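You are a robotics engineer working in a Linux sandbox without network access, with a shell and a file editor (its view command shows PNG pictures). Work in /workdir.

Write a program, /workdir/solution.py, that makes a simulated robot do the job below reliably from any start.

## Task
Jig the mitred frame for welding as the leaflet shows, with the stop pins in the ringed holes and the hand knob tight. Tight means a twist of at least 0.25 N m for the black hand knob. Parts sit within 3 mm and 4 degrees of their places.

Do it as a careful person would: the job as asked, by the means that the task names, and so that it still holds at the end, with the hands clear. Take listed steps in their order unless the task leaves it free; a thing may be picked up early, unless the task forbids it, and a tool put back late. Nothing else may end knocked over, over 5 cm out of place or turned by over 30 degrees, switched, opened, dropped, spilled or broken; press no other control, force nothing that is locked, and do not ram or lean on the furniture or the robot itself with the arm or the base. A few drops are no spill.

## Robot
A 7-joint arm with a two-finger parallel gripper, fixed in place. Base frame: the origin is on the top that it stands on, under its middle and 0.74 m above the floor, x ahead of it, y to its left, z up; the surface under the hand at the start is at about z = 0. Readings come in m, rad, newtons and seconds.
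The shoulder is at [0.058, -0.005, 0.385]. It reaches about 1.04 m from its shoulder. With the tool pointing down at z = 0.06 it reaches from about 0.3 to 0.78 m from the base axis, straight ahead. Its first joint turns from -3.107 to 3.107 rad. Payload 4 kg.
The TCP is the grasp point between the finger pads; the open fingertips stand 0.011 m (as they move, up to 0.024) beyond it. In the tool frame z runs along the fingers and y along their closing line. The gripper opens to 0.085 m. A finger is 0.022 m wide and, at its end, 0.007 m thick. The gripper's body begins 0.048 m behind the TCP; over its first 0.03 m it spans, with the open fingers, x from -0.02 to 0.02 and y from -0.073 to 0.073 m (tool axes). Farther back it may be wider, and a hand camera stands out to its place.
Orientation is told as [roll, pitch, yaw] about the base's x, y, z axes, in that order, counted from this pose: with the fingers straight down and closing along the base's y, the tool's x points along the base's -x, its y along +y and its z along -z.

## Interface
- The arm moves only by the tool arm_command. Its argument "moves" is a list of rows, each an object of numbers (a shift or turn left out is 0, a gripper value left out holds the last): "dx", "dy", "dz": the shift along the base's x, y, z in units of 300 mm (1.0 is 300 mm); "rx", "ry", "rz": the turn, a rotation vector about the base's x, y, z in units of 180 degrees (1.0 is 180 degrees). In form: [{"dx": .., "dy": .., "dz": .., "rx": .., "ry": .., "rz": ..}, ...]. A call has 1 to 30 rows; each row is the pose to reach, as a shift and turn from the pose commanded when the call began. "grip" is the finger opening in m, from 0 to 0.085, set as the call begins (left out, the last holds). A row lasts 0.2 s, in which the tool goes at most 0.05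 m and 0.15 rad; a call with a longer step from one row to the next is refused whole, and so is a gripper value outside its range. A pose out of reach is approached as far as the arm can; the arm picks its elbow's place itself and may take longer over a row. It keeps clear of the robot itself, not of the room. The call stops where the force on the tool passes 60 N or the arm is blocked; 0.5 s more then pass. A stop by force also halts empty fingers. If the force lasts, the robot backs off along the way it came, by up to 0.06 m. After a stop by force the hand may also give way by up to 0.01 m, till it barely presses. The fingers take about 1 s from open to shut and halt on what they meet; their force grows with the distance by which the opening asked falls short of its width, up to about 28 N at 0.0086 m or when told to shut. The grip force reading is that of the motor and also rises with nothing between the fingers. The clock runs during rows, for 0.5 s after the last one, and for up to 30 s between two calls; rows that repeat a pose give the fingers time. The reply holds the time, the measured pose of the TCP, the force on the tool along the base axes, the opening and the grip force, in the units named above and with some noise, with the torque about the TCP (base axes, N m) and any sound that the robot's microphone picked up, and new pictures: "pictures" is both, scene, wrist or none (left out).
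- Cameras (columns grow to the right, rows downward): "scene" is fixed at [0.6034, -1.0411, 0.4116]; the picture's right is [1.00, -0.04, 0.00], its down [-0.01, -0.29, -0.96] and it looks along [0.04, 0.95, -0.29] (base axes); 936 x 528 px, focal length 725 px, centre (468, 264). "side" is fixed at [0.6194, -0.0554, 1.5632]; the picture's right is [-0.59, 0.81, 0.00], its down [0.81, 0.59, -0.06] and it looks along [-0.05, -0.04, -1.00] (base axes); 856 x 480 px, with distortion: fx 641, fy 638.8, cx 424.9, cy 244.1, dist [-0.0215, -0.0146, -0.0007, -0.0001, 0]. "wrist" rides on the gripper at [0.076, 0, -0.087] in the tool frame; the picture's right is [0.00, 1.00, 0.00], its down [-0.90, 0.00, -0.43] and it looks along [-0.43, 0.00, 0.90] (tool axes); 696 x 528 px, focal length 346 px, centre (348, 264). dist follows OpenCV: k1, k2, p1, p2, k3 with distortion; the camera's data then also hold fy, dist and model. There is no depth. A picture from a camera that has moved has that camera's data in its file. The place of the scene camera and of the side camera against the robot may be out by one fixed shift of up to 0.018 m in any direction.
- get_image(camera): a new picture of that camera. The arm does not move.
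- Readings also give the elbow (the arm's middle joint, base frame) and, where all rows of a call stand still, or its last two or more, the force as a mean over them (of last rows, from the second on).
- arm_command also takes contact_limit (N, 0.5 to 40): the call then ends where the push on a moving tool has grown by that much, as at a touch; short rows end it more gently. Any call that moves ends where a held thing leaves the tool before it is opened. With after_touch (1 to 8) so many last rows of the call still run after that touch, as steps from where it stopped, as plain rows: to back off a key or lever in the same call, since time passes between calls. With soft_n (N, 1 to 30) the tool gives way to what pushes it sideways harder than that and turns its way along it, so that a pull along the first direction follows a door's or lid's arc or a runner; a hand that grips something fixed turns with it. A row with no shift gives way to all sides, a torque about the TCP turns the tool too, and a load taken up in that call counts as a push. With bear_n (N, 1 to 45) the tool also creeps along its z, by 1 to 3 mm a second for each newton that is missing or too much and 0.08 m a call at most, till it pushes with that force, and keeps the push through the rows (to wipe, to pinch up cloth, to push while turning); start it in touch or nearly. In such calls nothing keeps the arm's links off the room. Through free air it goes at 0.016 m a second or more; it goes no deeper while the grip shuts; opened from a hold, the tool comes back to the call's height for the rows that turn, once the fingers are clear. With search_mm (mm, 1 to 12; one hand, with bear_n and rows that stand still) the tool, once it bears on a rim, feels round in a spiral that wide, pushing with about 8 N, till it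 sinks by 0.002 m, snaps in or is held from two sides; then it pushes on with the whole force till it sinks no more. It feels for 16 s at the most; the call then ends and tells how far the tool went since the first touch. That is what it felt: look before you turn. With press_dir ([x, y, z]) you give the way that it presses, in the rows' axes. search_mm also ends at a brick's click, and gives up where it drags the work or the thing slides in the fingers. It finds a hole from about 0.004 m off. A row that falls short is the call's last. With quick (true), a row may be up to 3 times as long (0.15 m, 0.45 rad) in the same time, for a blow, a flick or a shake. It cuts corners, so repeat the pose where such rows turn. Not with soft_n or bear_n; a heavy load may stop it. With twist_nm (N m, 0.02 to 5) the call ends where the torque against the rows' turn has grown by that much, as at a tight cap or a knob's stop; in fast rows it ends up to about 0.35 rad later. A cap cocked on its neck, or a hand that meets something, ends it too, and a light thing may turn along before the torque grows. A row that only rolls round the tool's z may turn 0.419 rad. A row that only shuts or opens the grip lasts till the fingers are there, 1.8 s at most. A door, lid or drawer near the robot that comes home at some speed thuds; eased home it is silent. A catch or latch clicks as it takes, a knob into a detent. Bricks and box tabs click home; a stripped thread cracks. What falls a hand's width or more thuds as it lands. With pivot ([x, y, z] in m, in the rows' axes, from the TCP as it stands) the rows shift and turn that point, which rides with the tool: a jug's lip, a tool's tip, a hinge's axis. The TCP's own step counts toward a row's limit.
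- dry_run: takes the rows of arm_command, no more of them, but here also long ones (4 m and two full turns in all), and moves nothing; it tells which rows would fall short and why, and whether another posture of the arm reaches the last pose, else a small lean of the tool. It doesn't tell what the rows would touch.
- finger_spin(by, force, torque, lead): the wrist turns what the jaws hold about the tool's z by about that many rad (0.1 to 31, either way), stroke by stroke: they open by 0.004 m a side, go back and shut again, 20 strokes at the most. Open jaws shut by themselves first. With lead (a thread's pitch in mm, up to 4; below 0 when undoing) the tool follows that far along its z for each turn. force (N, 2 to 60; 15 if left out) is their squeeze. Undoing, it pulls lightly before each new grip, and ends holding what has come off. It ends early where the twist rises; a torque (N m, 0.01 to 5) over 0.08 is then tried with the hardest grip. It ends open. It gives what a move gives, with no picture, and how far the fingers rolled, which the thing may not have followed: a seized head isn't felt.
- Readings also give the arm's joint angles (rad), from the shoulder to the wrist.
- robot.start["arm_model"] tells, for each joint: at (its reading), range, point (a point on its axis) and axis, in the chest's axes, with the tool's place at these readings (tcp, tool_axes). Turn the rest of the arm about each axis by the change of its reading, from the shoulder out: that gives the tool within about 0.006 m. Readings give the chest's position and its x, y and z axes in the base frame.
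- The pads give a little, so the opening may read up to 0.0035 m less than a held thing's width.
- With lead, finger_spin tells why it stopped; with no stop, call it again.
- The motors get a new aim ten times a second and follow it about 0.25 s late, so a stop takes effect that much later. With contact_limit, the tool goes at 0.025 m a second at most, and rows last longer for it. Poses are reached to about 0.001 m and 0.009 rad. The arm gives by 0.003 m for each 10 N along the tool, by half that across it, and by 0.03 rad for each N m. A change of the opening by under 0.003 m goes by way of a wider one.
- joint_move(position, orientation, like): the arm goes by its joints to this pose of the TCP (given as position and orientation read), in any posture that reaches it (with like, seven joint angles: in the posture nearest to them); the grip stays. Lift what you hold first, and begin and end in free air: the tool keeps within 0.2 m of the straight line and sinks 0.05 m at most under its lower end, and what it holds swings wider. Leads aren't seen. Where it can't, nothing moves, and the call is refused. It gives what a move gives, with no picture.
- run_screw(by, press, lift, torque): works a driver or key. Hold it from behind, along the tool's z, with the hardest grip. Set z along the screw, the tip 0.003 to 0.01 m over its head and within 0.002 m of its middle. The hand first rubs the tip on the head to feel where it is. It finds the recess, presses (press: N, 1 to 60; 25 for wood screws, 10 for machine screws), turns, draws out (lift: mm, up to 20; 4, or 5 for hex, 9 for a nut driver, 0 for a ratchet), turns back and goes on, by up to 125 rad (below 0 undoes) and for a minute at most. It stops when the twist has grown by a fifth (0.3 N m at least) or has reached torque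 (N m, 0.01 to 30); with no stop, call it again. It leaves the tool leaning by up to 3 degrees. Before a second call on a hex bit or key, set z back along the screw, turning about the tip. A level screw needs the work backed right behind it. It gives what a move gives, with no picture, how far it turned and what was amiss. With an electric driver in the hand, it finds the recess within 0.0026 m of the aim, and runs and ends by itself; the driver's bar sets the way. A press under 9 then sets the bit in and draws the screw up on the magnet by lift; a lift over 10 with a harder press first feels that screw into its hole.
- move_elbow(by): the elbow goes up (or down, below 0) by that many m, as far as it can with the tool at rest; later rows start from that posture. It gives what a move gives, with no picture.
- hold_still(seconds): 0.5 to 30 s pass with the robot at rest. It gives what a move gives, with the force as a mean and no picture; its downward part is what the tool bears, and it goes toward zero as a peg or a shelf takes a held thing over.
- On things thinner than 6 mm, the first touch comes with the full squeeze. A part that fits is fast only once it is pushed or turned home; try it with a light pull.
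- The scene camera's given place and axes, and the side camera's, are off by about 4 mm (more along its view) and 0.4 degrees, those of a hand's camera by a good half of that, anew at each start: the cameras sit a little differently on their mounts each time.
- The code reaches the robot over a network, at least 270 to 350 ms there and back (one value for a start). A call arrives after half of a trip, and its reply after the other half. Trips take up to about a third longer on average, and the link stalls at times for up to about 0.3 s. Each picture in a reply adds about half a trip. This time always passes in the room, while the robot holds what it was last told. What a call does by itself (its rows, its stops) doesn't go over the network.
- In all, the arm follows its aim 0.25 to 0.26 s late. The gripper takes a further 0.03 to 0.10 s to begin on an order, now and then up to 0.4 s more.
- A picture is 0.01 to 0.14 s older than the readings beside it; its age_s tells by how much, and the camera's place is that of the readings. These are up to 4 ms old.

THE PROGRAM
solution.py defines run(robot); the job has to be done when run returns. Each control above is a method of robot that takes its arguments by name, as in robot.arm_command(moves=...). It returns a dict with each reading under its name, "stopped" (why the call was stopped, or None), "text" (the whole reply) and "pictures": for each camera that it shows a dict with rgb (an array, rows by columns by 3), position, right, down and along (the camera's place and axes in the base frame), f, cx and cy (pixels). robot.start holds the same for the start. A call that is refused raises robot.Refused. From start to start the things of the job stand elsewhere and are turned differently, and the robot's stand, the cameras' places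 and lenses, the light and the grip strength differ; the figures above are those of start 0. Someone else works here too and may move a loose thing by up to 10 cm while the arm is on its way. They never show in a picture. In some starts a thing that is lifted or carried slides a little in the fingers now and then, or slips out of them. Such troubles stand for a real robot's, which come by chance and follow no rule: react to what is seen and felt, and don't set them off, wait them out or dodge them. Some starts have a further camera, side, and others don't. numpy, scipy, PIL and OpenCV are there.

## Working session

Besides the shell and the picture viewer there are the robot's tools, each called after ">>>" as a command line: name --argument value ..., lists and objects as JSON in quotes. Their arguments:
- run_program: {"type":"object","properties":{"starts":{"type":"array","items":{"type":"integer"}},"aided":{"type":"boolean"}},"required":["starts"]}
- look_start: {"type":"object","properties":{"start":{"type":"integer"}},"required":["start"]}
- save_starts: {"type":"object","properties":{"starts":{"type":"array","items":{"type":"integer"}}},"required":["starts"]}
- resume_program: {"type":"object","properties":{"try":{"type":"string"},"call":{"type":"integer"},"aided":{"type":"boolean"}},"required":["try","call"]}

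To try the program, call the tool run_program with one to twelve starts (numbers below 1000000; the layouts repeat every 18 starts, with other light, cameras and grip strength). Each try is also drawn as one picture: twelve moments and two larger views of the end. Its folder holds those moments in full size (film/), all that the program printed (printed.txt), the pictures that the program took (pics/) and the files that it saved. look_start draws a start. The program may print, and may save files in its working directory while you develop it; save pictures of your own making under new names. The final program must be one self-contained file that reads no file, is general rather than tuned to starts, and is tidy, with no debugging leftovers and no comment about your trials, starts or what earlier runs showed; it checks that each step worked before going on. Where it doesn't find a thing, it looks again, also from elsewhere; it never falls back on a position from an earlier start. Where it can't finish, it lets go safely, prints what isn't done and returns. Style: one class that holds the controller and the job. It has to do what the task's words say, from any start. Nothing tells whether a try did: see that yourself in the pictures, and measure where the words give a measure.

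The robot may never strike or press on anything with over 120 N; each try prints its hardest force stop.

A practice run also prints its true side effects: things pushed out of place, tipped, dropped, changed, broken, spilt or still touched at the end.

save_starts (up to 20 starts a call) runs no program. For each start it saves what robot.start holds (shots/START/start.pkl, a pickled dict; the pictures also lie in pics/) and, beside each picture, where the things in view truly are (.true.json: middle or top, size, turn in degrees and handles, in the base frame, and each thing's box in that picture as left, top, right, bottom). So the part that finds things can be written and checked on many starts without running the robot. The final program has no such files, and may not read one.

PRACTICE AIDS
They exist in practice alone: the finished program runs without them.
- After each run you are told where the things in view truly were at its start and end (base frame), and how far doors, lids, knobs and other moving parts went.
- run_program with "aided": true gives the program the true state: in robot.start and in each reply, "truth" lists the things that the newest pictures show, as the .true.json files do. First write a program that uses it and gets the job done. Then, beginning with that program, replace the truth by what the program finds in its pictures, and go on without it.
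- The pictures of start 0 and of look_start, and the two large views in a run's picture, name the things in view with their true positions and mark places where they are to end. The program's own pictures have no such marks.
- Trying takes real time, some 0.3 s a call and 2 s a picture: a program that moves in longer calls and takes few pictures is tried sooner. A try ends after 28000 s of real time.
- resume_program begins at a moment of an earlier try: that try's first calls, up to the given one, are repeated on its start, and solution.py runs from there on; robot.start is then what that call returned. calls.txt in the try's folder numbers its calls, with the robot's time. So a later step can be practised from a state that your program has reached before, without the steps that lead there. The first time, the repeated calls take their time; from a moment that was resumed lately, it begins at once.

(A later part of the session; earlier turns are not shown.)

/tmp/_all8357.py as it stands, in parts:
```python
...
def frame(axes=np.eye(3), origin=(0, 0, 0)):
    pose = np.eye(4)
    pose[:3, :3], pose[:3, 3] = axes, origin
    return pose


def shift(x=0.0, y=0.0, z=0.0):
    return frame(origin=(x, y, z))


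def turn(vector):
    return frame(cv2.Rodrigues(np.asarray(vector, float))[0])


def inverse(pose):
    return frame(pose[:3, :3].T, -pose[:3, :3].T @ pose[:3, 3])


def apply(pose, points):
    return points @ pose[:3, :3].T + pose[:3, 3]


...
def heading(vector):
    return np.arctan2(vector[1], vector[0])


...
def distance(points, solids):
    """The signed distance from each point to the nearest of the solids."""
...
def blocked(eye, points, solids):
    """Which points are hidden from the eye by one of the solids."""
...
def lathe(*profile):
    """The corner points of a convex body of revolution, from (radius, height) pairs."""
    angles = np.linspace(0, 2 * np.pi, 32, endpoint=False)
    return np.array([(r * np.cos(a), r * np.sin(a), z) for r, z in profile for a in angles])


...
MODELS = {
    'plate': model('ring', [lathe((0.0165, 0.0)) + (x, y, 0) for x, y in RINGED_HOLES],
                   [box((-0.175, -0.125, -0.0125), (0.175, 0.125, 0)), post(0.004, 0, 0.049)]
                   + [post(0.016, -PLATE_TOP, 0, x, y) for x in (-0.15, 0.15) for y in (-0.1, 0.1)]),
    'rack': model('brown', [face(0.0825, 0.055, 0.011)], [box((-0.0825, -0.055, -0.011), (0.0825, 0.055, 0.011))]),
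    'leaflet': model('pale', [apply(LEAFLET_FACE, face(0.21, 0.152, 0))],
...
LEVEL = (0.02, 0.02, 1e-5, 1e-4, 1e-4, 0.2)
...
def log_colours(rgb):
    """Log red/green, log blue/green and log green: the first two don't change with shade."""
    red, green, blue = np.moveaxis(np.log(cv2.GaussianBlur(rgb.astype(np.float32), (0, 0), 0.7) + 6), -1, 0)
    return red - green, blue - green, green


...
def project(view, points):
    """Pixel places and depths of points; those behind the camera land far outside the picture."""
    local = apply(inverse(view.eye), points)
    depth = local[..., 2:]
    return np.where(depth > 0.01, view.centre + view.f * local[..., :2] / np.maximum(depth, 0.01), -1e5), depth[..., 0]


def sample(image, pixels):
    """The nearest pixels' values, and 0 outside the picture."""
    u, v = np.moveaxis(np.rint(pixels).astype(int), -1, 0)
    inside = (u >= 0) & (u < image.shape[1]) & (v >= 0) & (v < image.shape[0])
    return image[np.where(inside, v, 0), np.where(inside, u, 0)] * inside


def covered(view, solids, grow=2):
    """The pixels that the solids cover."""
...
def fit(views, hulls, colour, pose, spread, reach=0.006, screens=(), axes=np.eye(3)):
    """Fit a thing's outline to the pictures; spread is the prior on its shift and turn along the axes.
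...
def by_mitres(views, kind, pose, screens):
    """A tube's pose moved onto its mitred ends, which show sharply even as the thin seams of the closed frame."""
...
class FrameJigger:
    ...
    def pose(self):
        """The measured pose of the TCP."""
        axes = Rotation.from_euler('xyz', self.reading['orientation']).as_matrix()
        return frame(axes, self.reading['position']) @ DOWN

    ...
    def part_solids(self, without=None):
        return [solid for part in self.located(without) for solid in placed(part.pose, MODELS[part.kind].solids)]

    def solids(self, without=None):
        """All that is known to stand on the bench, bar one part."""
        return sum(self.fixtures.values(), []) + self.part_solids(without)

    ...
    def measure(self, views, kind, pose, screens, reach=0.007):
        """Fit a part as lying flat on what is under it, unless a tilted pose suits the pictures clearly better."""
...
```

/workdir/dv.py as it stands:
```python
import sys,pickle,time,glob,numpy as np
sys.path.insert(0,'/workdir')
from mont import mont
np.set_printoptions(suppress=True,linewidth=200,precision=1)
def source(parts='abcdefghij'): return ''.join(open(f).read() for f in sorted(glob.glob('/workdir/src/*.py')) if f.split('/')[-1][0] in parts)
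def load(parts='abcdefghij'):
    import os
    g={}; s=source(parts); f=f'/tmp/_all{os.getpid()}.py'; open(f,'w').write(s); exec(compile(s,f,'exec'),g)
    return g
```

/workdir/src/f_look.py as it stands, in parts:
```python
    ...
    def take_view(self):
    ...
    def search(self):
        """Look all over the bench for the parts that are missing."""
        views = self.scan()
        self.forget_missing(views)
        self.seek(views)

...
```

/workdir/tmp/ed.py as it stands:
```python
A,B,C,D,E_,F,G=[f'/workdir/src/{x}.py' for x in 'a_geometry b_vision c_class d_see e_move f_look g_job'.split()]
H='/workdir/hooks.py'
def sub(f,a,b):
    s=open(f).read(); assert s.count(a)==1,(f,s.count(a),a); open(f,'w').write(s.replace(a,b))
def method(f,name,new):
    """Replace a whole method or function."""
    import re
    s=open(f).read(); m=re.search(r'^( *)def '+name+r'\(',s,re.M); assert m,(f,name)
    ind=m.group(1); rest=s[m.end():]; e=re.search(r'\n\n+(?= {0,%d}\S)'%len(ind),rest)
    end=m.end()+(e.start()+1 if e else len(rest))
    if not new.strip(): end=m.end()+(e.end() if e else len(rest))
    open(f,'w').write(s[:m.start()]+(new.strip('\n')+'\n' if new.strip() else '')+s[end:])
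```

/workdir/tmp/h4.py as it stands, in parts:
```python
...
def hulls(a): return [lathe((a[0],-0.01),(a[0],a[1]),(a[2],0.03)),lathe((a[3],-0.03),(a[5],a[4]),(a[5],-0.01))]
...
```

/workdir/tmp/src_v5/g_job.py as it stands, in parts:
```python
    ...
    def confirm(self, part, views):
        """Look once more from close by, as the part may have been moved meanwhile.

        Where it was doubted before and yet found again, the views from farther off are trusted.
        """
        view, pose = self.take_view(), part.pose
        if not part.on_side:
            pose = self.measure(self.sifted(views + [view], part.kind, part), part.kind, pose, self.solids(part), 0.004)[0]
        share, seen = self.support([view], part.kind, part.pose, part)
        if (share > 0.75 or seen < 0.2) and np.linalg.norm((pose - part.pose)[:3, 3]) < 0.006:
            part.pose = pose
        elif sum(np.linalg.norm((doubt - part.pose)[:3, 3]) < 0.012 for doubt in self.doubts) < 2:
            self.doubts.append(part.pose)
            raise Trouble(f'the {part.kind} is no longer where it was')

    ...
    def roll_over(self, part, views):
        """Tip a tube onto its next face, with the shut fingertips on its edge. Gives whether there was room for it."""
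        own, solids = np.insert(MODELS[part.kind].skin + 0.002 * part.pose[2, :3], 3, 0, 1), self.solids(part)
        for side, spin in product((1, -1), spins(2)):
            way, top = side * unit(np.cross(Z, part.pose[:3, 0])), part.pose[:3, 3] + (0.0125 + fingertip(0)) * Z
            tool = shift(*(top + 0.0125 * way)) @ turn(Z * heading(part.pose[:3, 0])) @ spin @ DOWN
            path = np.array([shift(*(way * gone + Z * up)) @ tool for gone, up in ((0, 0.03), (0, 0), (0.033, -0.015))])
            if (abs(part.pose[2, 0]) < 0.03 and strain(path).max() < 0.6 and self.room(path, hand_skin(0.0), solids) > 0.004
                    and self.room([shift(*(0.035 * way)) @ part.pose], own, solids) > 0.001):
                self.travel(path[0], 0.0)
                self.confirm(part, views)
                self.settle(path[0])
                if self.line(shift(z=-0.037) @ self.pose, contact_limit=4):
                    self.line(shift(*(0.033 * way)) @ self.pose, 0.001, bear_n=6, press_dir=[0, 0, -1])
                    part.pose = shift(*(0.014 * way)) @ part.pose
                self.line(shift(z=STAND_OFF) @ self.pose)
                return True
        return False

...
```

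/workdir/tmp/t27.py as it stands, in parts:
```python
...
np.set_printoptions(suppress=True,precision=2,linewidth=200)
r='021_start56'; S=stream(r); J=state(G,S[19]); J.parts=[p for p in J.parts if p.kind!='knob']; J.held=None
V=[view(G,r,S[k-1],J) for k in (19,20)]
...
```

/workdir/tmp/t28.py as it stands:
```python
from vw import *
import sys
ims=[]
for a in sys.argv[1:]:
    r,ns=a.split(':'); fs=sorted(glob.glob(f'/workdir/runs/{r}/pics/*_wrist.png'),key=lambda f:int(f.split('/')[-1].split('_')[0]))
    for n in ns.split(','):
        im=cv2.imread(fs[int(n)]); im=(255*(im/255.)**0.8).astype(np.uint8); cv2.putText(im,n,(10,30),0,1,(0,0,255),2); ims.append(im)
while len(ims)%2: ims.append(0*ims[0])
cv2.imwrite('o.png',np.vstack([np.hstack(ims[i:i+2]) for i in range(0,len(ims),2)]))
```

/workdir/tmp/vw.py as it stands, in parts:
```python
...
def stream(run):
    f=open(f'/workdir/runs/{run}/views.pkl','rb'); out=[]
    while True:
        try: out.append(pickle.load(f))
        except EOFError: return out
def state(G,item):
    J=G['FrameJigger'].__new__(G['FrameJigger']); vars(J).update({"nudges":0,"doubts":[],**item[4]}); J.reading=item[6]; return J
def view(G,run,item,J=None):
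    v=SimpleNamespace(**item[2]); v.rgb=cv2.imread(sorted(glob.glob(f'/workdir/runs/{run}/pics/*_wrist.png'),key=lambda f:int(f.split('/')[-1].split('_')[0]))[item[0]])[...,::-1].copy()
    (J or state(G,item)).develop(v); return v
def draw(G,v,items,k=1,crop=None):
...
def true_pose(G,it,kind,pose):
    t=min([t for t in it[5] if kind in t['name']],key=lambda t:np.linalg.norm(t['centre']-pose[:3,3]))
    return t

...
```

View /workdir/tmp/o.png

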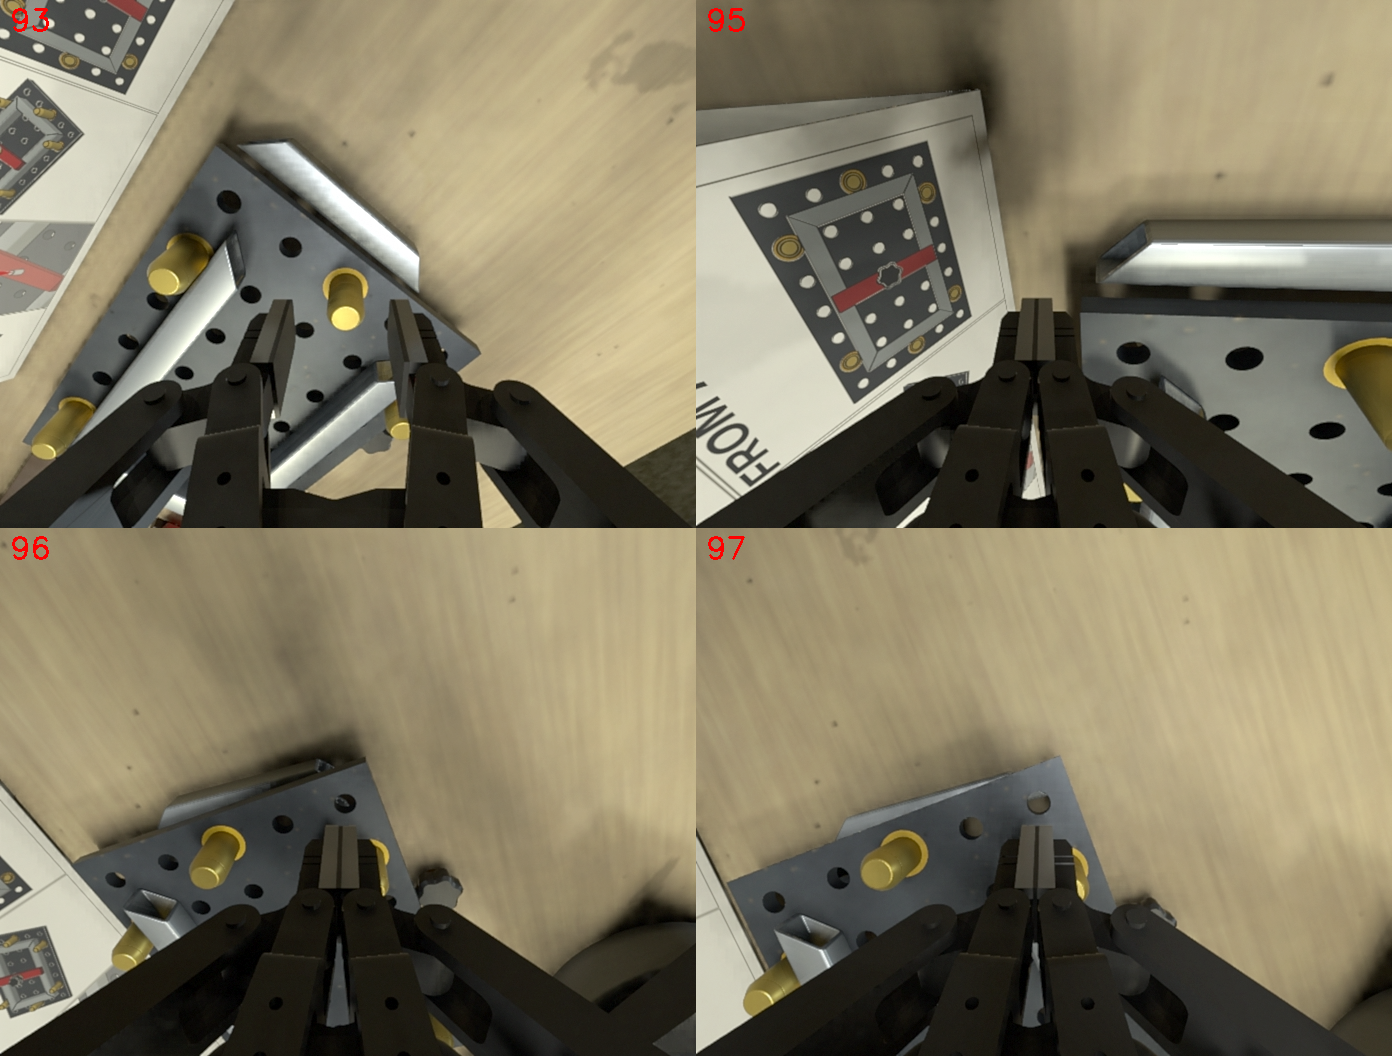

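```bash
cd /workdir/tmp; cat t13.py; python3 t13.py 022_start60:55,56 022_start70:97,98,102,103
```

```text
from vw import *
G=dv.load(); globals().update(G)
ims=[]
for a in sys.argv[1:]:
  r,ns=a.split(':'); S=stream(r)
  for n in map(int,ns.split(',')):
    J=state(G,S[min(n,len(S)-1)]); v=view(G,r,S[n-1],J)
    ims.append(cv2.resize(draw(G,v,[(MODELS[p.kind].hulls,p.pose,(0,0,255)) for p in J.parts]),None,fx=0.72,fy=0.72,interpolation=cv2.INTER_AREA))
while len(ims)%3: ims.append(0*ims[0])
cv2.imwrite('o.png',np.vstack([np.hstack(ims[i:i+3]) for i in range(0,len(ims),3)]))
```

View /workdir/tmp/o.png

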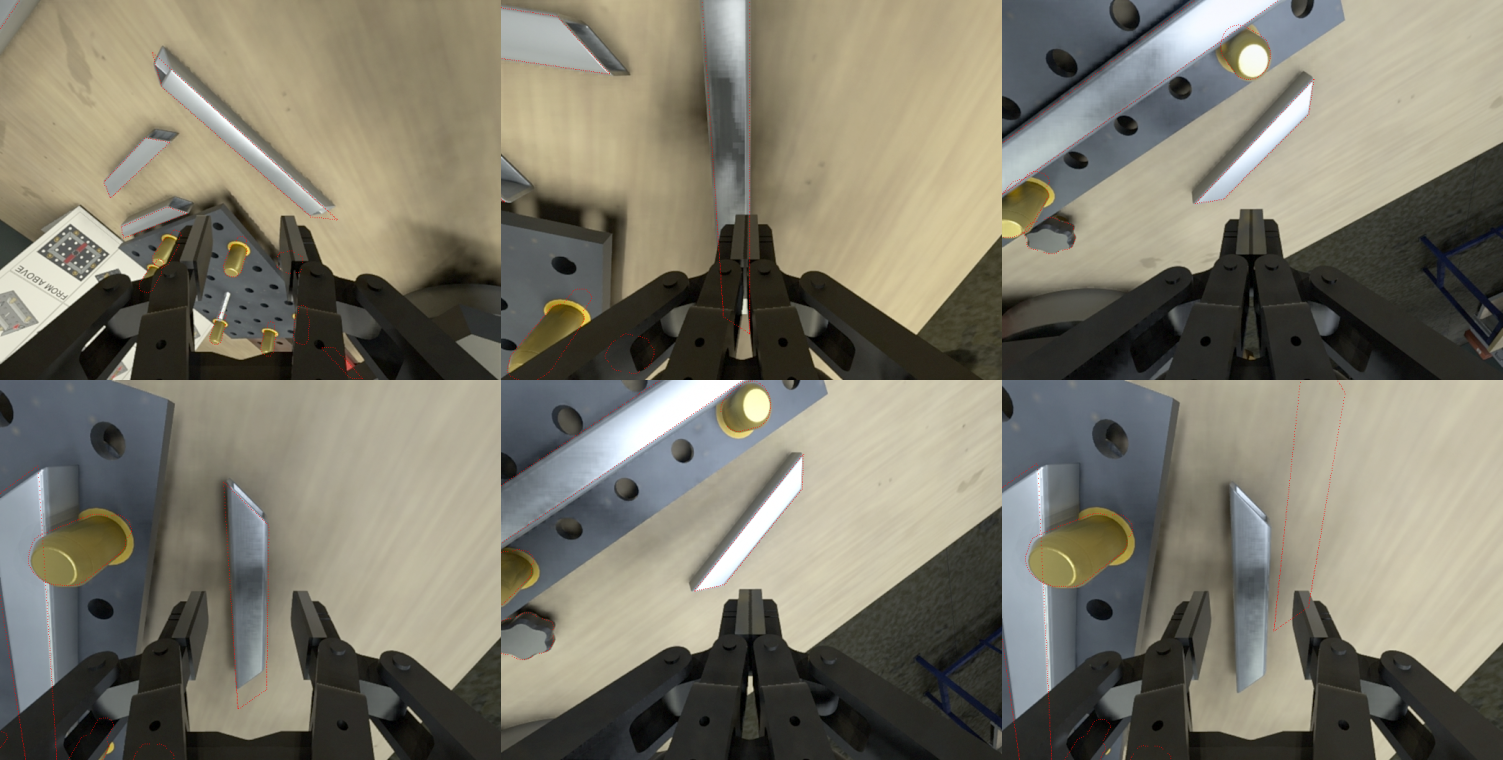

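```bash
cd /workdir/tmp; cat > t29.py <<'EOF'
from vw import *
G=dv.load(); globals().update(G)
np.set_printoptions(suppress=True,precision=1,linewidth=200)
r='022_start70'; S=stream(r); ims=[]
for n in (98,103):
    J=state(G,S[n-1]); V=[view(G,r,S[k-1],J) for k in (n-2,n-1,n)]
    p=min([p for p in J.parts if p.kind=='short'],key=lambda p:np.linalg.norm(p.pose[:3,3]-J.pose[:3,3]))
    t=true_pose(G,S[n-1],'short',p.pose); print(t)
    T=shift(*t['centre'][:2],p.pose[2,3])@turn(Z*np.radians(t['yaw']))
    if T[:3,0]@p.pose[:3,0]<0: T=T@turn(Z*np.pi)
    err=lambda P:(apply(inverse(T),P[:3,3])*1000,round(np.degrees(heading((inverse(T)@P)[:3,0])),1))
    print('before',err(p.pose))
    for vs in ([0],[1],[2],[0,1],[0,1,2]):
        W=[V[i] for i in vs]
        P,q,_=fit(W,MODELS['short'].hulls,'steel',p.pose,LEVEL,0.005,J.solids(p))
        print(vs,err(P),round(q,2),err(by_mitres(W,'short',P,J.solids(p))))
    P=J.measure(V,'short',p.pose,J.solids(p),0.004)[0]
    for v in V: ims.append(draw(G,v,[(MODELS['short'].hulls,P,(0,0,255)),(MODELS['short'].hulls,T,(0,255,0))],2,(P[:3,3]+0.015*Z,125,170)))
cv2.imwrite('o.png',np.vstack([np.hstack(ims[:3]),np.hstack(ims[3:])]))
EOF
python3 t29.py
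```

```text
{'name': 'short mitred tube', 'centre': [0.366, -0.181, 0.013], 'size': [0.173, 0.025, 0.025], 'yaw': 152.0, 'tilt': 180, 'foot_top_z': [0.0, 0.025]}
before (array([ 0.9, -0.8,  0. ]), np.float64(-0.4))
[0] (array([ 0.9, -1. , -0. ]), np.float64(-0.4)) 0.75 (array([ 1. , -0.9, -0. ]), np.float64(-0.4))
[1] (array([-1.2, -1.2, -0. ]), np.float64(-0.5)) 0.72 (array([-0.1, -0.1, -0. ]), np.float64(-0.5))
[2] (array([ 3.8, -0.5,  0. ]), np.float64(0.6)) 0.78 (array([ 2.8, -1.6,  0. ]), np.float64(0.6))
[0, 1] (array([ 0.9, -1. ,  0. ]), np.float64(-0.4)) 0.74 (array([ 0.9, -0.8,  0. ]), np.float64(-0.4))
[0, 1, 2] (array([ 3.6, -0.6,  0. ]), np.float64(0.5)) 0.73 (array([ 2.9, -1.6,  0. ]), np.float64(0.5))
{'name': 'short mitred tube', 'centre': [0.365, -0.181, 0.013], 'size': [0.173, 0.025, 0.025], 'yaw': 152.0, 'tilt': 180, 'foot_top_z': [0.0, 0.025]}
before (array([ 1.2, -1. ,  0. ]), np.float64(0.4))
[0] (array([ 1.2, -0.9, -0. ]), np.float64(0.4)) 0.74 (array([ 1.3, -0.8, -0. ]), np.float64(0.4))
[1] (array([-1.4, -1.4, -0. ]), np.float64(0.3)) 0.67 (array([-0.2, -0.3, -0. ]), np.float64(0.3))
[2] (array([ 3.7, -0.2,  0. ]), np.float64(1.2)) 0.77 (array([ 2.8, -1.1,  0. ]), np.float64(1.2))
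[0, 1] (array([ 1. , -1.1,  0. ]), np.float64(0.4)) 0.7 (array([ 1.2, -1. ,  0. ]), np.float64(0.4))
[0, 1, 2] (array([ 3.6, -0.2,  0. ]), np.float64(1.2)) 0.7 (array([ 2.7, -1.3,  0. ]), np.float64(1.2))
```

View /workdir/tmp/o.png

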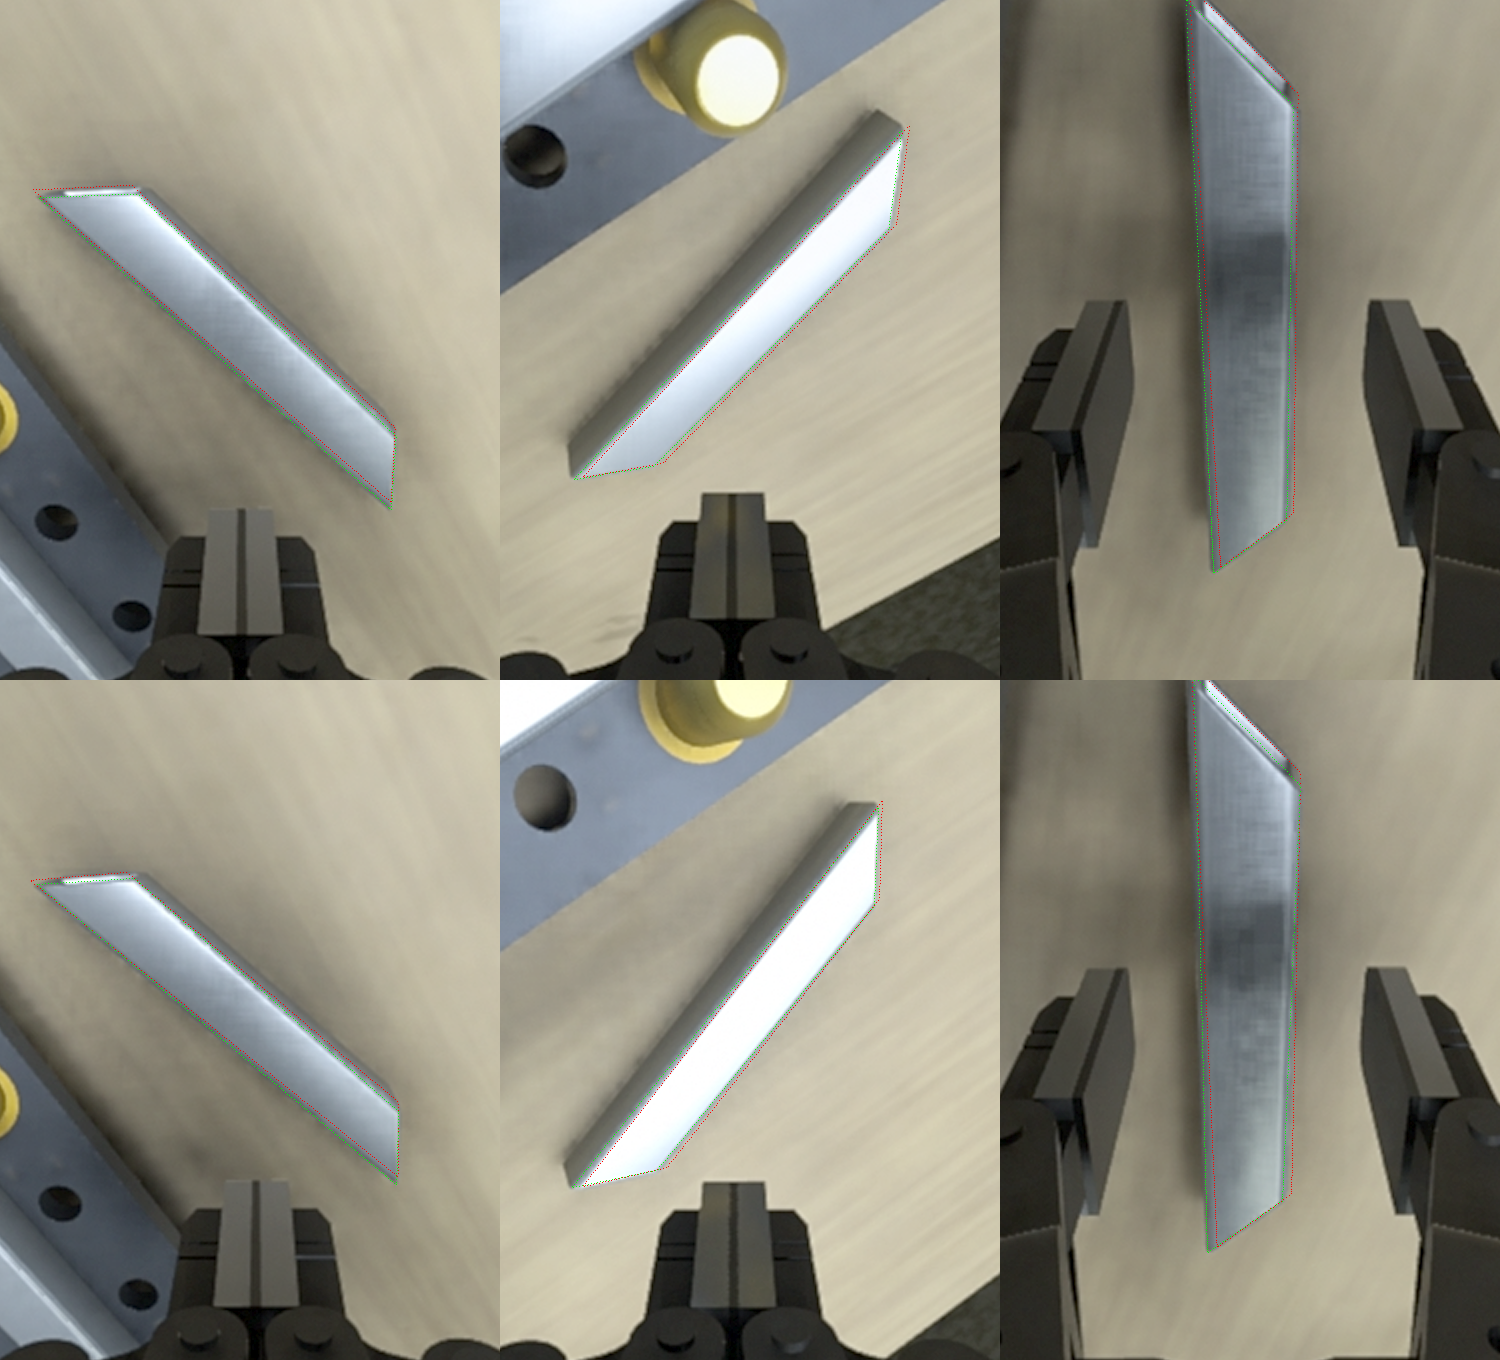

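```bash
cd /workdir/tmp; export OMP_NUM_THREADS=1; cat > t30.py <<'EOF'
# collect tube measurements (confirm: 3 views; check: 1 view; verify: 2 views) and cache the pre-mitre fit
from vw import *
import re,pickle
G=dv.load(); globals().update(G)
out=[]
for r in '013_start21 013_start22 018_start54 018_start59 019_start77 019_start81 020_start37 020_start56 022_start60 022_start70'.split():
    S=stream(r); done=set(); last=None
    for line in open(f'/workdir/runs/{r}/dev.txt'):
        m=re.search(r'v(\d+)\] +(inspect|plan|check|verify) (long|short) ',line)
        if not m or 'NOT' in line or 'SIDE' in line or '/90' in line: continue
        n,what,kind=int(m[1]),m[2],m[3]
        if what=='plan' and (last is None or last[0]!=n-1): continue
        if what=='inspect': last=(n,)
        if (n,kind) in done: continue
        done.add((n,kind))
        ns={'inspect':(n-1,n),'plan':(n-2,n-1,n),'check':(n,),'verify':(n-1,n)}[what]
        J=state(G,S[n-1]); V=[view(G,r,S[k-1],J) for k in ns]
        parts=[p for p in J.parts if p.kind==kind and p is not J.held]
        def c(p): return np.linalg.norm(project(V[-1],p.pose[:3,3])[0]-V[-1].centre) if what!='plan' else np.linalg.norm((p.pose-J.pose)[:3,3])
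        for p in ([p for p in parts if p.slot is not None] if what=='verify' else sorted(parts,key=c)[:1]):
            try: t=true_pose(G,S[n-1],kind,p.pose)
            except ValueError: continue
            if t['tilt'] not in (0,180) or np.linalg.norm(p.pose[:3,3]-t['centre'])>0.006: continue
            P,q,_=fit(V,MODELS[kind].hulls,'steel',p.pose,LEVEL,0.005,J.solids(p))
            W=[SimpleNamespace(rgb=v.rgb,clear=v.clear,eye=v.eye,f=v.f,centre=v.centre) for v in V]
            out.append((r,n,what,kind,W,P,J.solids(p),np.array(t['centre'])))
pickle.dump(out,open('mitres.pkl','wb')); print(len(out))
EOF
cat > t31.py <<'EOF'
from vw import *
G=dv.load(); globals().update(G)
np.set_printoptions(suppress=True,precision=2,linewidth=200)
E={}
for r,n,what,kind,W,P,scr,c in pickle.load(open('mitres.pkl','rb')):
    Q=by_mitres(W,kind,P,scr); e=((Q[:3,3]-c)@Q[:3,:3])[:2]*1000; e0=((P[:3,3]-c)@Q[:3,:3])[:2]*1000
    E.setdefault(what,[]).append(np.r_[e,e0])
    if np.abs(e).max()>1.55: print(r,n,what,kind,e,e0)
for k,v in E.items(): v=np.array(v); print(k,len(v),'rms',np.sqrt((v**2).mean(0)),'mean',v.mean(0),'max',np.abs(v).max(0))
EOF
timeout 570 python3 t30.py; python3 t31.py
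```

```text
213
013_start21 75 plan short [ 0.3  -2.41] [-0.83 -1.53]
013_start21 83 inspect short [ 0.06 -3.23] [-0.31 -3.61]
018_start54 64 check long [-1.64 -0.04] [-2.39 -0.54]
020_start37 63 plan long [-1.78  0.26] [-1.78  0.26]
020_start37 81 inspect short [-0.59  1.77] [-0.09  1.27]
020_start37 93 check short [1.86 0.21] [-0.01 -0.92]
020_start37 95 inspect short [ 0.19 -1.64] [1.32 0.49]
020_start37 101 verify short [-5.87 -1.71] [-1.5  -1.33]
020_start56 56 inspect long [-2.47  0.34] [-2.59  0.46]
020_start56 57 plan long [-2.23  0.37] [-2.6   0.74]
022_start60 64 inspect long [ 6.1  -0.16] [ 6.35 -0.16]
022_start70 98 plan short [ 2.88 -1.59] [ 3.63 -0.59]
022_start70 103 plan short [ 2.63 -1.32] [ 3.63 -0.32]
022_start70 123 verify short [-1.87 -1.95] [-1.75 -1.58]
inspect 73 rms [0.94 0.73 1.19 0.76] mean [-0.08  0.18 -0.08 -0.09] max [6.1  3.23 6.35 3.61]
plan 61 rms [0.81 0.67 1.12 0.64] mean [-0.12  0.22  0.02  0.14] max [2.88 2.41 3.63 1.54]
check 43 rms [0.76 0.48 1.62 0.82] mean [-0.16 -0.06 -0.13 -0.4 ] max [1.86 1.19 6.41 1.71]
verify 36 rms [1.13 0.72 0.96 0.73] mean [-0.31 -0.1  -0.11 -0.41] max [5.87 1.95 3.4  1.58]
```

```bash
cd /workdir/tmp; export OMP_NUM_THREADS=1; cat > e1.py <<'EOF'
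from ed import *
method(B,'by_mitres','''
def by_mitres(views, kind, pose, screens):
    """A tube's pose moved onto its mitred ends, which show sharply even as the thin seams of the closed frame.

    An end that is open to the camera shows the edge of the tube's floor as well.
    """
    offsets, ys, drops = np.linspace(-0.008, 0.008, 65), np.linspace(-0.007, 0.007, 8)[:, None], np.zeros((2, 61))
    half = MODELS[kind].hulls[0][:, 0].max() - 0.0113
    for (row, end), view, z in product(enumerate((1, -1)), views, (0.0123, -0.0123)):
        points = apply(pose, np.stack(np.broadcast_arrays(end * (half + ys + offsets), ys, z), -1))
        pixels = project(view, points)[0]
        if z > 0 or apply(inverse(pose), view.eye[:3, 3]) @ (end, -1, 0) > half:
            seen = sample(view.clear, pixels).all(1) & ~blocked(view.eye[:3, 3], points[:, 24], screens)
            light = np.log(20 + map_coordinates(view.rgb[..., 1], (pixels[..., 1], pixels[..., 0]), np.float32, order=1))
            drops[row] += np.sum((light[:, :-4] - light[:, 4:])[seen], 0) / len(ys)
    drops = np.maximum(drops - 0.03, 0)
    drops /= drops.max(1, keepdims=True) + 0.2
    front, back = np.meshgrid(offsets[2:-2], offsets[2:-2], indexing='ij')
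    x, y = (front - back) / 2, -(front + back) / 2
    best = np.argmax(drops[0][:, None] + drops[1] - (x / 0.015) ** 2 - (y / 0.004) ** 2)
    return pose @ shift(x.flat[best], y.flat[best])
''')
EOF
python3 e1.py; python3 t31.py
```

```text
013_start21 75 plan short [ 0.3  -2.41] [-0.83 -1.53]
013_start21 83 inspect short [ 0.06 -3.23] [-0.31 -3.61]
018_start54 64 check long [-1.64 -0.04] [-2.39 -0.54]
020_start37 63 plan long [-1.78  0.26] [-1.78  0.26]
020_start37 81 inspect short [-0.59  1.77] [-0.09  1.27]
020_start37 93 check short [1.86 0.21] [-0.01 -0.92]
020_start37 95 inspect short [ 0.19 -1.64] [1.32 0.49]
020_start37 101 verify short [-5.87 -1.71] [-1.5  -1.33]
020_start37 109 verify long [-3.14 -1.85] [-0.64 -0.1 ]
022_start60 64 inspect long [ 6.1  -0.16] [ 6.35 -0.16]
022_start70 123 verify short [-1.87 -1.95] [-1.75 -1.58]
inspect 73 rms [0.89 0.74 1.19 0.76] mean [-0.09  0.24 -0.08 -0.09] max [6.1  3.23 6.35 3.61]
plan 61 rms [0.59 0.68 1.12 0.64] mean [-0.18  0.32  0.02  0.14] max [1.78 2.41 3.63 1.54]
check 43 rms [0.77 0.48 1.62 0.82] mean [-0.13 -0.06 -0.13 -0.4 ] max [1.86 1.19 6.41 1.71]
verify 36 rms [1.24 0.78 0.96 0.73] mean [-0.39 -0.15 -0.11 -0.41] max [5.87 1.95 3.4  1.58]
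```

```bash
cd /workdir/tmp; export OMP_NUM_THREADS=1; cat > e1.py <<'EOF'
from ed import *
sub(B,"""        if z > 0 or apply(inverse(pose), view.eye[:3, 3]) @ (end, -1, 0) > half:""","""        facing = apply(inverse(pose), view.eye[:3, 3]) @ (end, -1, 0) > half
        if z > 0 or facing and distance(apply(pose, end * half * X), screens) > 0.011:""")
sub(G,"""        view, pose = self.take_view(), part.pose
        if not part.on_side:""","""        view, pose = self.take_view(), part.pose
        view.masks['steel'] |= view.masks['black']
        if not part.on_side:""")
sub(G,"""        Where it was doubted before and yet found again, the views from farther off are trusted.
""","""        A tube mirrors the dark hand there. Where a part was doubted before and yet found again, the
        views from farther off are trusted.
""")
sub(G,"abs(part.pose[2, 0]) < 0.03","abs(part.pose[2, 0]) < 0.07")
EOF
python3 e1.py; python3 t31.py; python3 t28.py 022_start70:148,149,152,153; python3 t9.py 022_start70:148,149 022_start70:150-157 022_start70:158-167 022_start60:1-14
```

```text
013_start21 75 plan short [ 0.3  -2.41] [-0.83 -1.53]
013_start21 83 inspect short [ 0.06 -3.23] [-0.31 -3.61]
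018_start54 64 check long [-1.64 -0.04] [-2.39 -0.54]
020_start37 63 plan long [-1.78  0.26] [-1.78  0.26]
020_start37 81 inspect short [-0.59  1.77] [-0.09  1.27]
020_start37 93 check short [1.86 0.21] [-0.01 -0.92]
020_start37 95 inspect short [ 0.19 -1.64] [1.32 0.49]
020_start37 101 verify short [-5.87 -1.71] [-1.5  -1.33]
022_start60 64 inspect long [ 6.1  -0.16] [ 6.35 -0.16]
022_start70 123 verify short [-1.87 -1.95] [-1.75 -1.58]
inspect 73 rms [0.89 0.74 1.19 0.76] mean [-0.09  0.24 -0.08 -0.09] max [6.1  3.23 6.35 3.61]
plan 61 rms [0.59 0.68 1.12 0.64] mean [-0.18  0.32  0.02  0.14] max [1.78 2.41 3.63 1.54]
check 43 rms [0.76 0.48 1.62 0.82] mean [-0.16 -0.06 -0.13 -0.4 ] max [1.86 1.19 6.41 1.71]
verify 36 rms [1.13 0.72 0.96 0.73] mean [-0.31 -0.1  -0.11 -0.41] max [5.87 1.95 3.4  1.58]
start70:148,149 true 0 0.056 -> [] 30 3s | t90 q0.23 s0.77 | t55 q0.27 s0.59 | t0 q0.16 s0.71 | t180 q0.10 s0.09
start70:150-157 true 0 0.056 -> [] 60 19s | t90 q1.00 s0.98 | t55 q0.83 s0.87 | t0 q0.52 s0.87 | t180 q0.61 s0.16
start70:158-167 true 0 0.056 -> tilt180 dir-98 err[10.9 71.3 -0.3] m0.43 63 28s | t55 q0.64 s0.95 | t90 q0.57 s0.90 | t0 q0.51 s0.94 | t180 q0.56 s0.78
start60:1-14 true 0 0.014 -> [] 60 34s | t90 q0.70 s0.97 | t55 q0.45 s0.96 | t0 q0.36 s0.95 | t178 q0.94 s0.02
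```

```bash
cd /workdir/tmp; python3 t28.py 022_start70:148,149,161,162 022_start60:12,13
```

```text
(no output)
```

View /workdir/tmp/o.png

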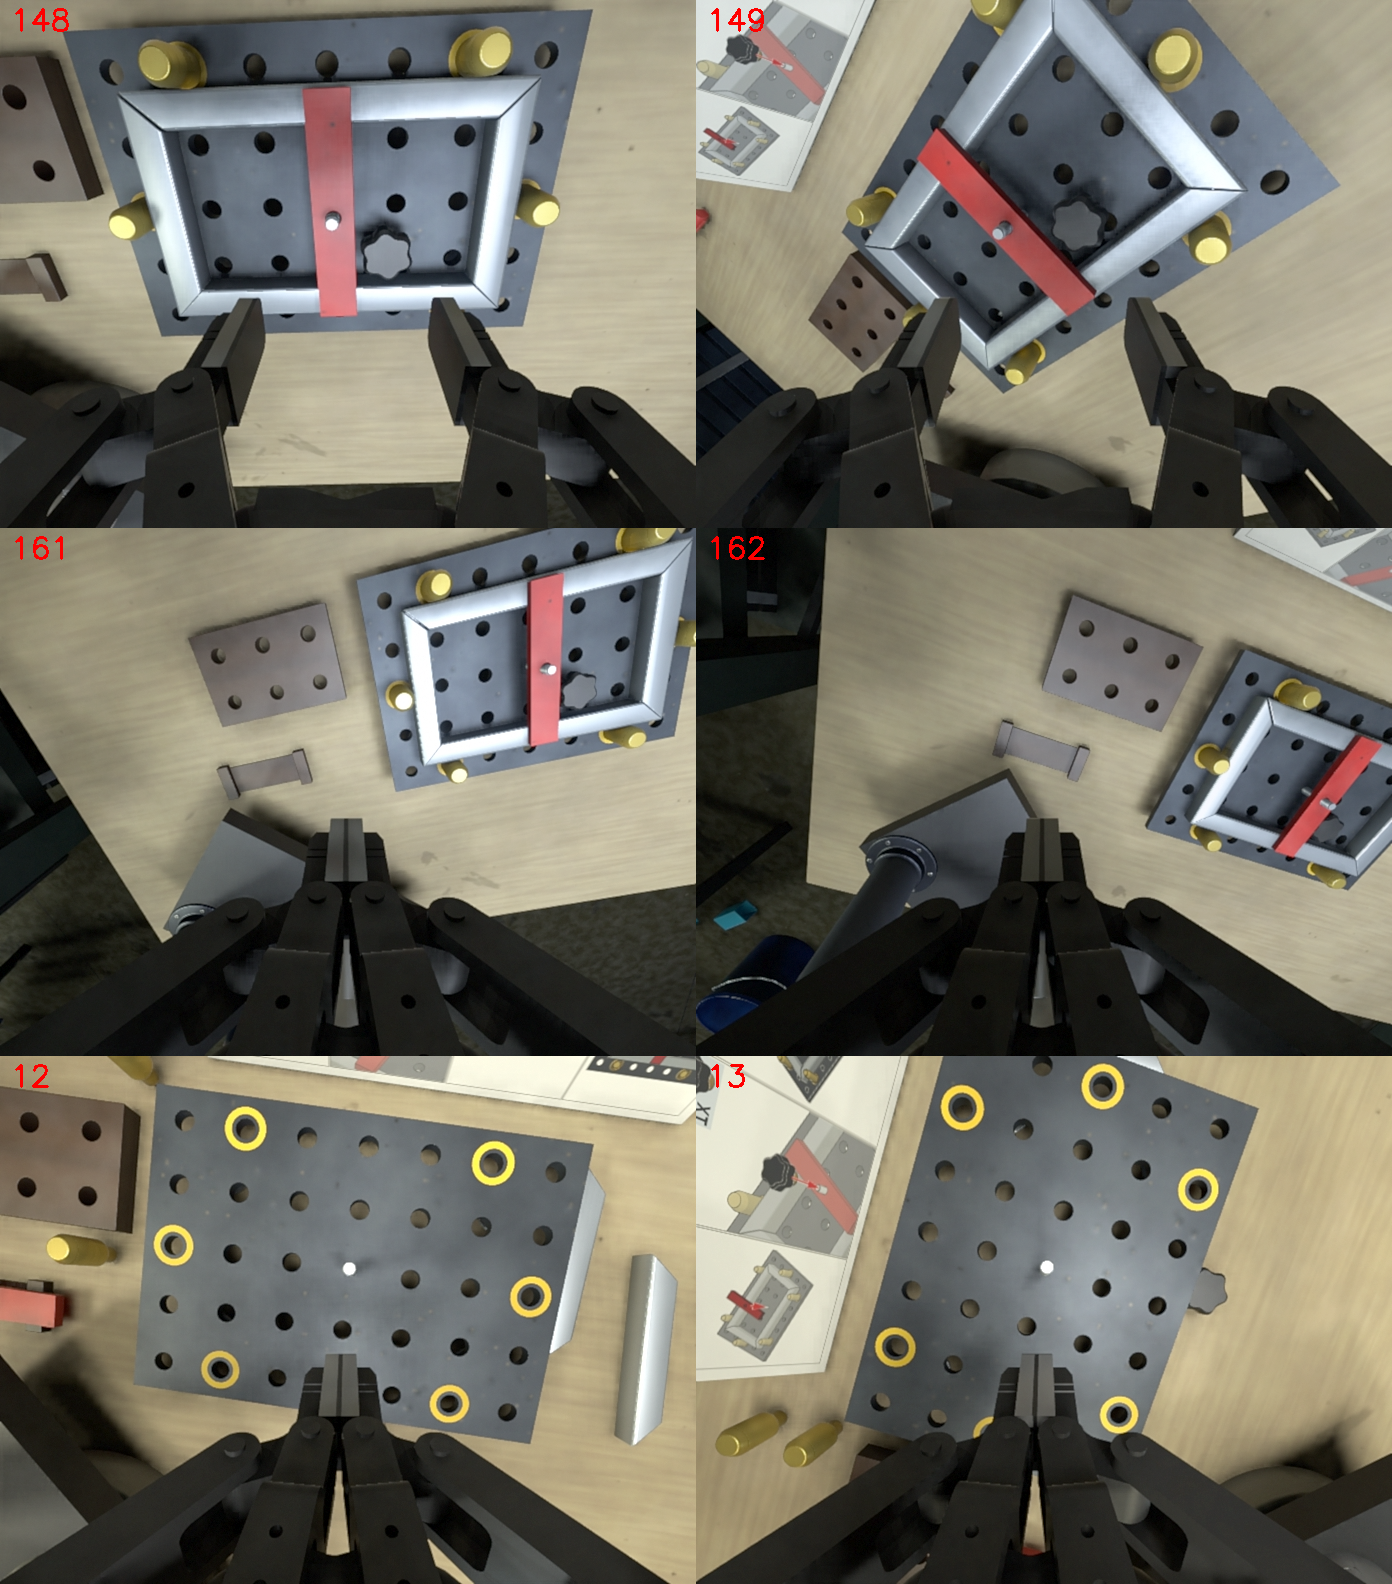

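```bash
cd /workdir/tmp; export OMP_NUM_THREADS=1; cat > t32.py <<'EOF'
from vw import *
G=dv.load(); globals().update(G)
np.set_printoptions(suppress=True,precision=2,linewidth=200)
ims=[]
for r,n in (('022_start70',148),('022_start70',149),('022_start70',161),('021_start56',20),('020_start37',146),('018_start54',135)):
    S=stream(r); J=state(G,S[n-1]); v=view(G,r,S[n-1],J)
    t=np.array([t for t in S[n-1][5] if 'knob' in t['name']][0]['centre'])
    R,Bl,L=log_colours(v.rgb); plate=v.clear&covered(v,J.fixtures['plate'][:1],0)&~covered(v,J.part_solids(),2)
    top=project(v,t+lathe((0.008,0.012)))[0]
    print(r,n,'knob',[round(float(np.median(sample(m,top))),3) for m in (R,Bl,L)],'plate',[np.percentile(m[plate],(10,50,90)) for m in (R,Bl,L)])
    col=[]
    c=cv2.GaussianBlur(Bl-R,(0,0),1.0); c0=np.median(c[plate])
    for im in (v.rgb,np.uint8(np.repeat(np.clip(128+(c-c0)*700,0,255)[...,None],3,2)),np.uint8(np.repeat(v.masks['knob'][...,None]*200,3,2))):
        col.append(draw(G,SimpleNamespace(**{**vars(v),'rgb':im}),[],2,(t,62,62)))
    ims.append(np.vstack(col))
cv2.imwrite('o.png',np.hstack(ims))
EOF
python3 t32.py
```

```text
022_start70 148 knob [-0.065, 0.076, 4.931] plate [array([-0.12, -0.11, -0.07]), array([0.06, 0.13, 0.14]), array([3.72, 4.49, 4.81])]
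022_start70 149 knob [-0.06, 0.052, 4.291] plate [array([-0.13, -0.11, -0.06]), array([0.04, 0.13, 0.14]), array([3.56, 4.33, 4.78])]
022_start70 161 knob [-0.061, 0.073, 4.789] plate [array([-0.12, -0.11, -0.07]), array([0.08, 0.13, 0.15]), array([3.86, 4.68, 4.91])]
021_start56 20 knob [0.032, -0.051, 4.17] plate [array([-0.04, -0.02,  0.04]), array([-0.07,  0.03,  0.04]), array([3.53, 4.31, 4.72])]
020_start37 146 knob [-0.055, 0.015, 3.776] plate [array([-0.12, -0.1 , -0.04]), array([-0.01,  0.09,  0.1 ]), array([3.92, 4.44, 4.73])]
018_start54 135 knob [-0.083, 0.009, 3.718] plate [array([-0.15, -0.13, -0.06]), array([-0.06,  0.07,  0.08]), array([3.44, 4.25, 4.79])]
```

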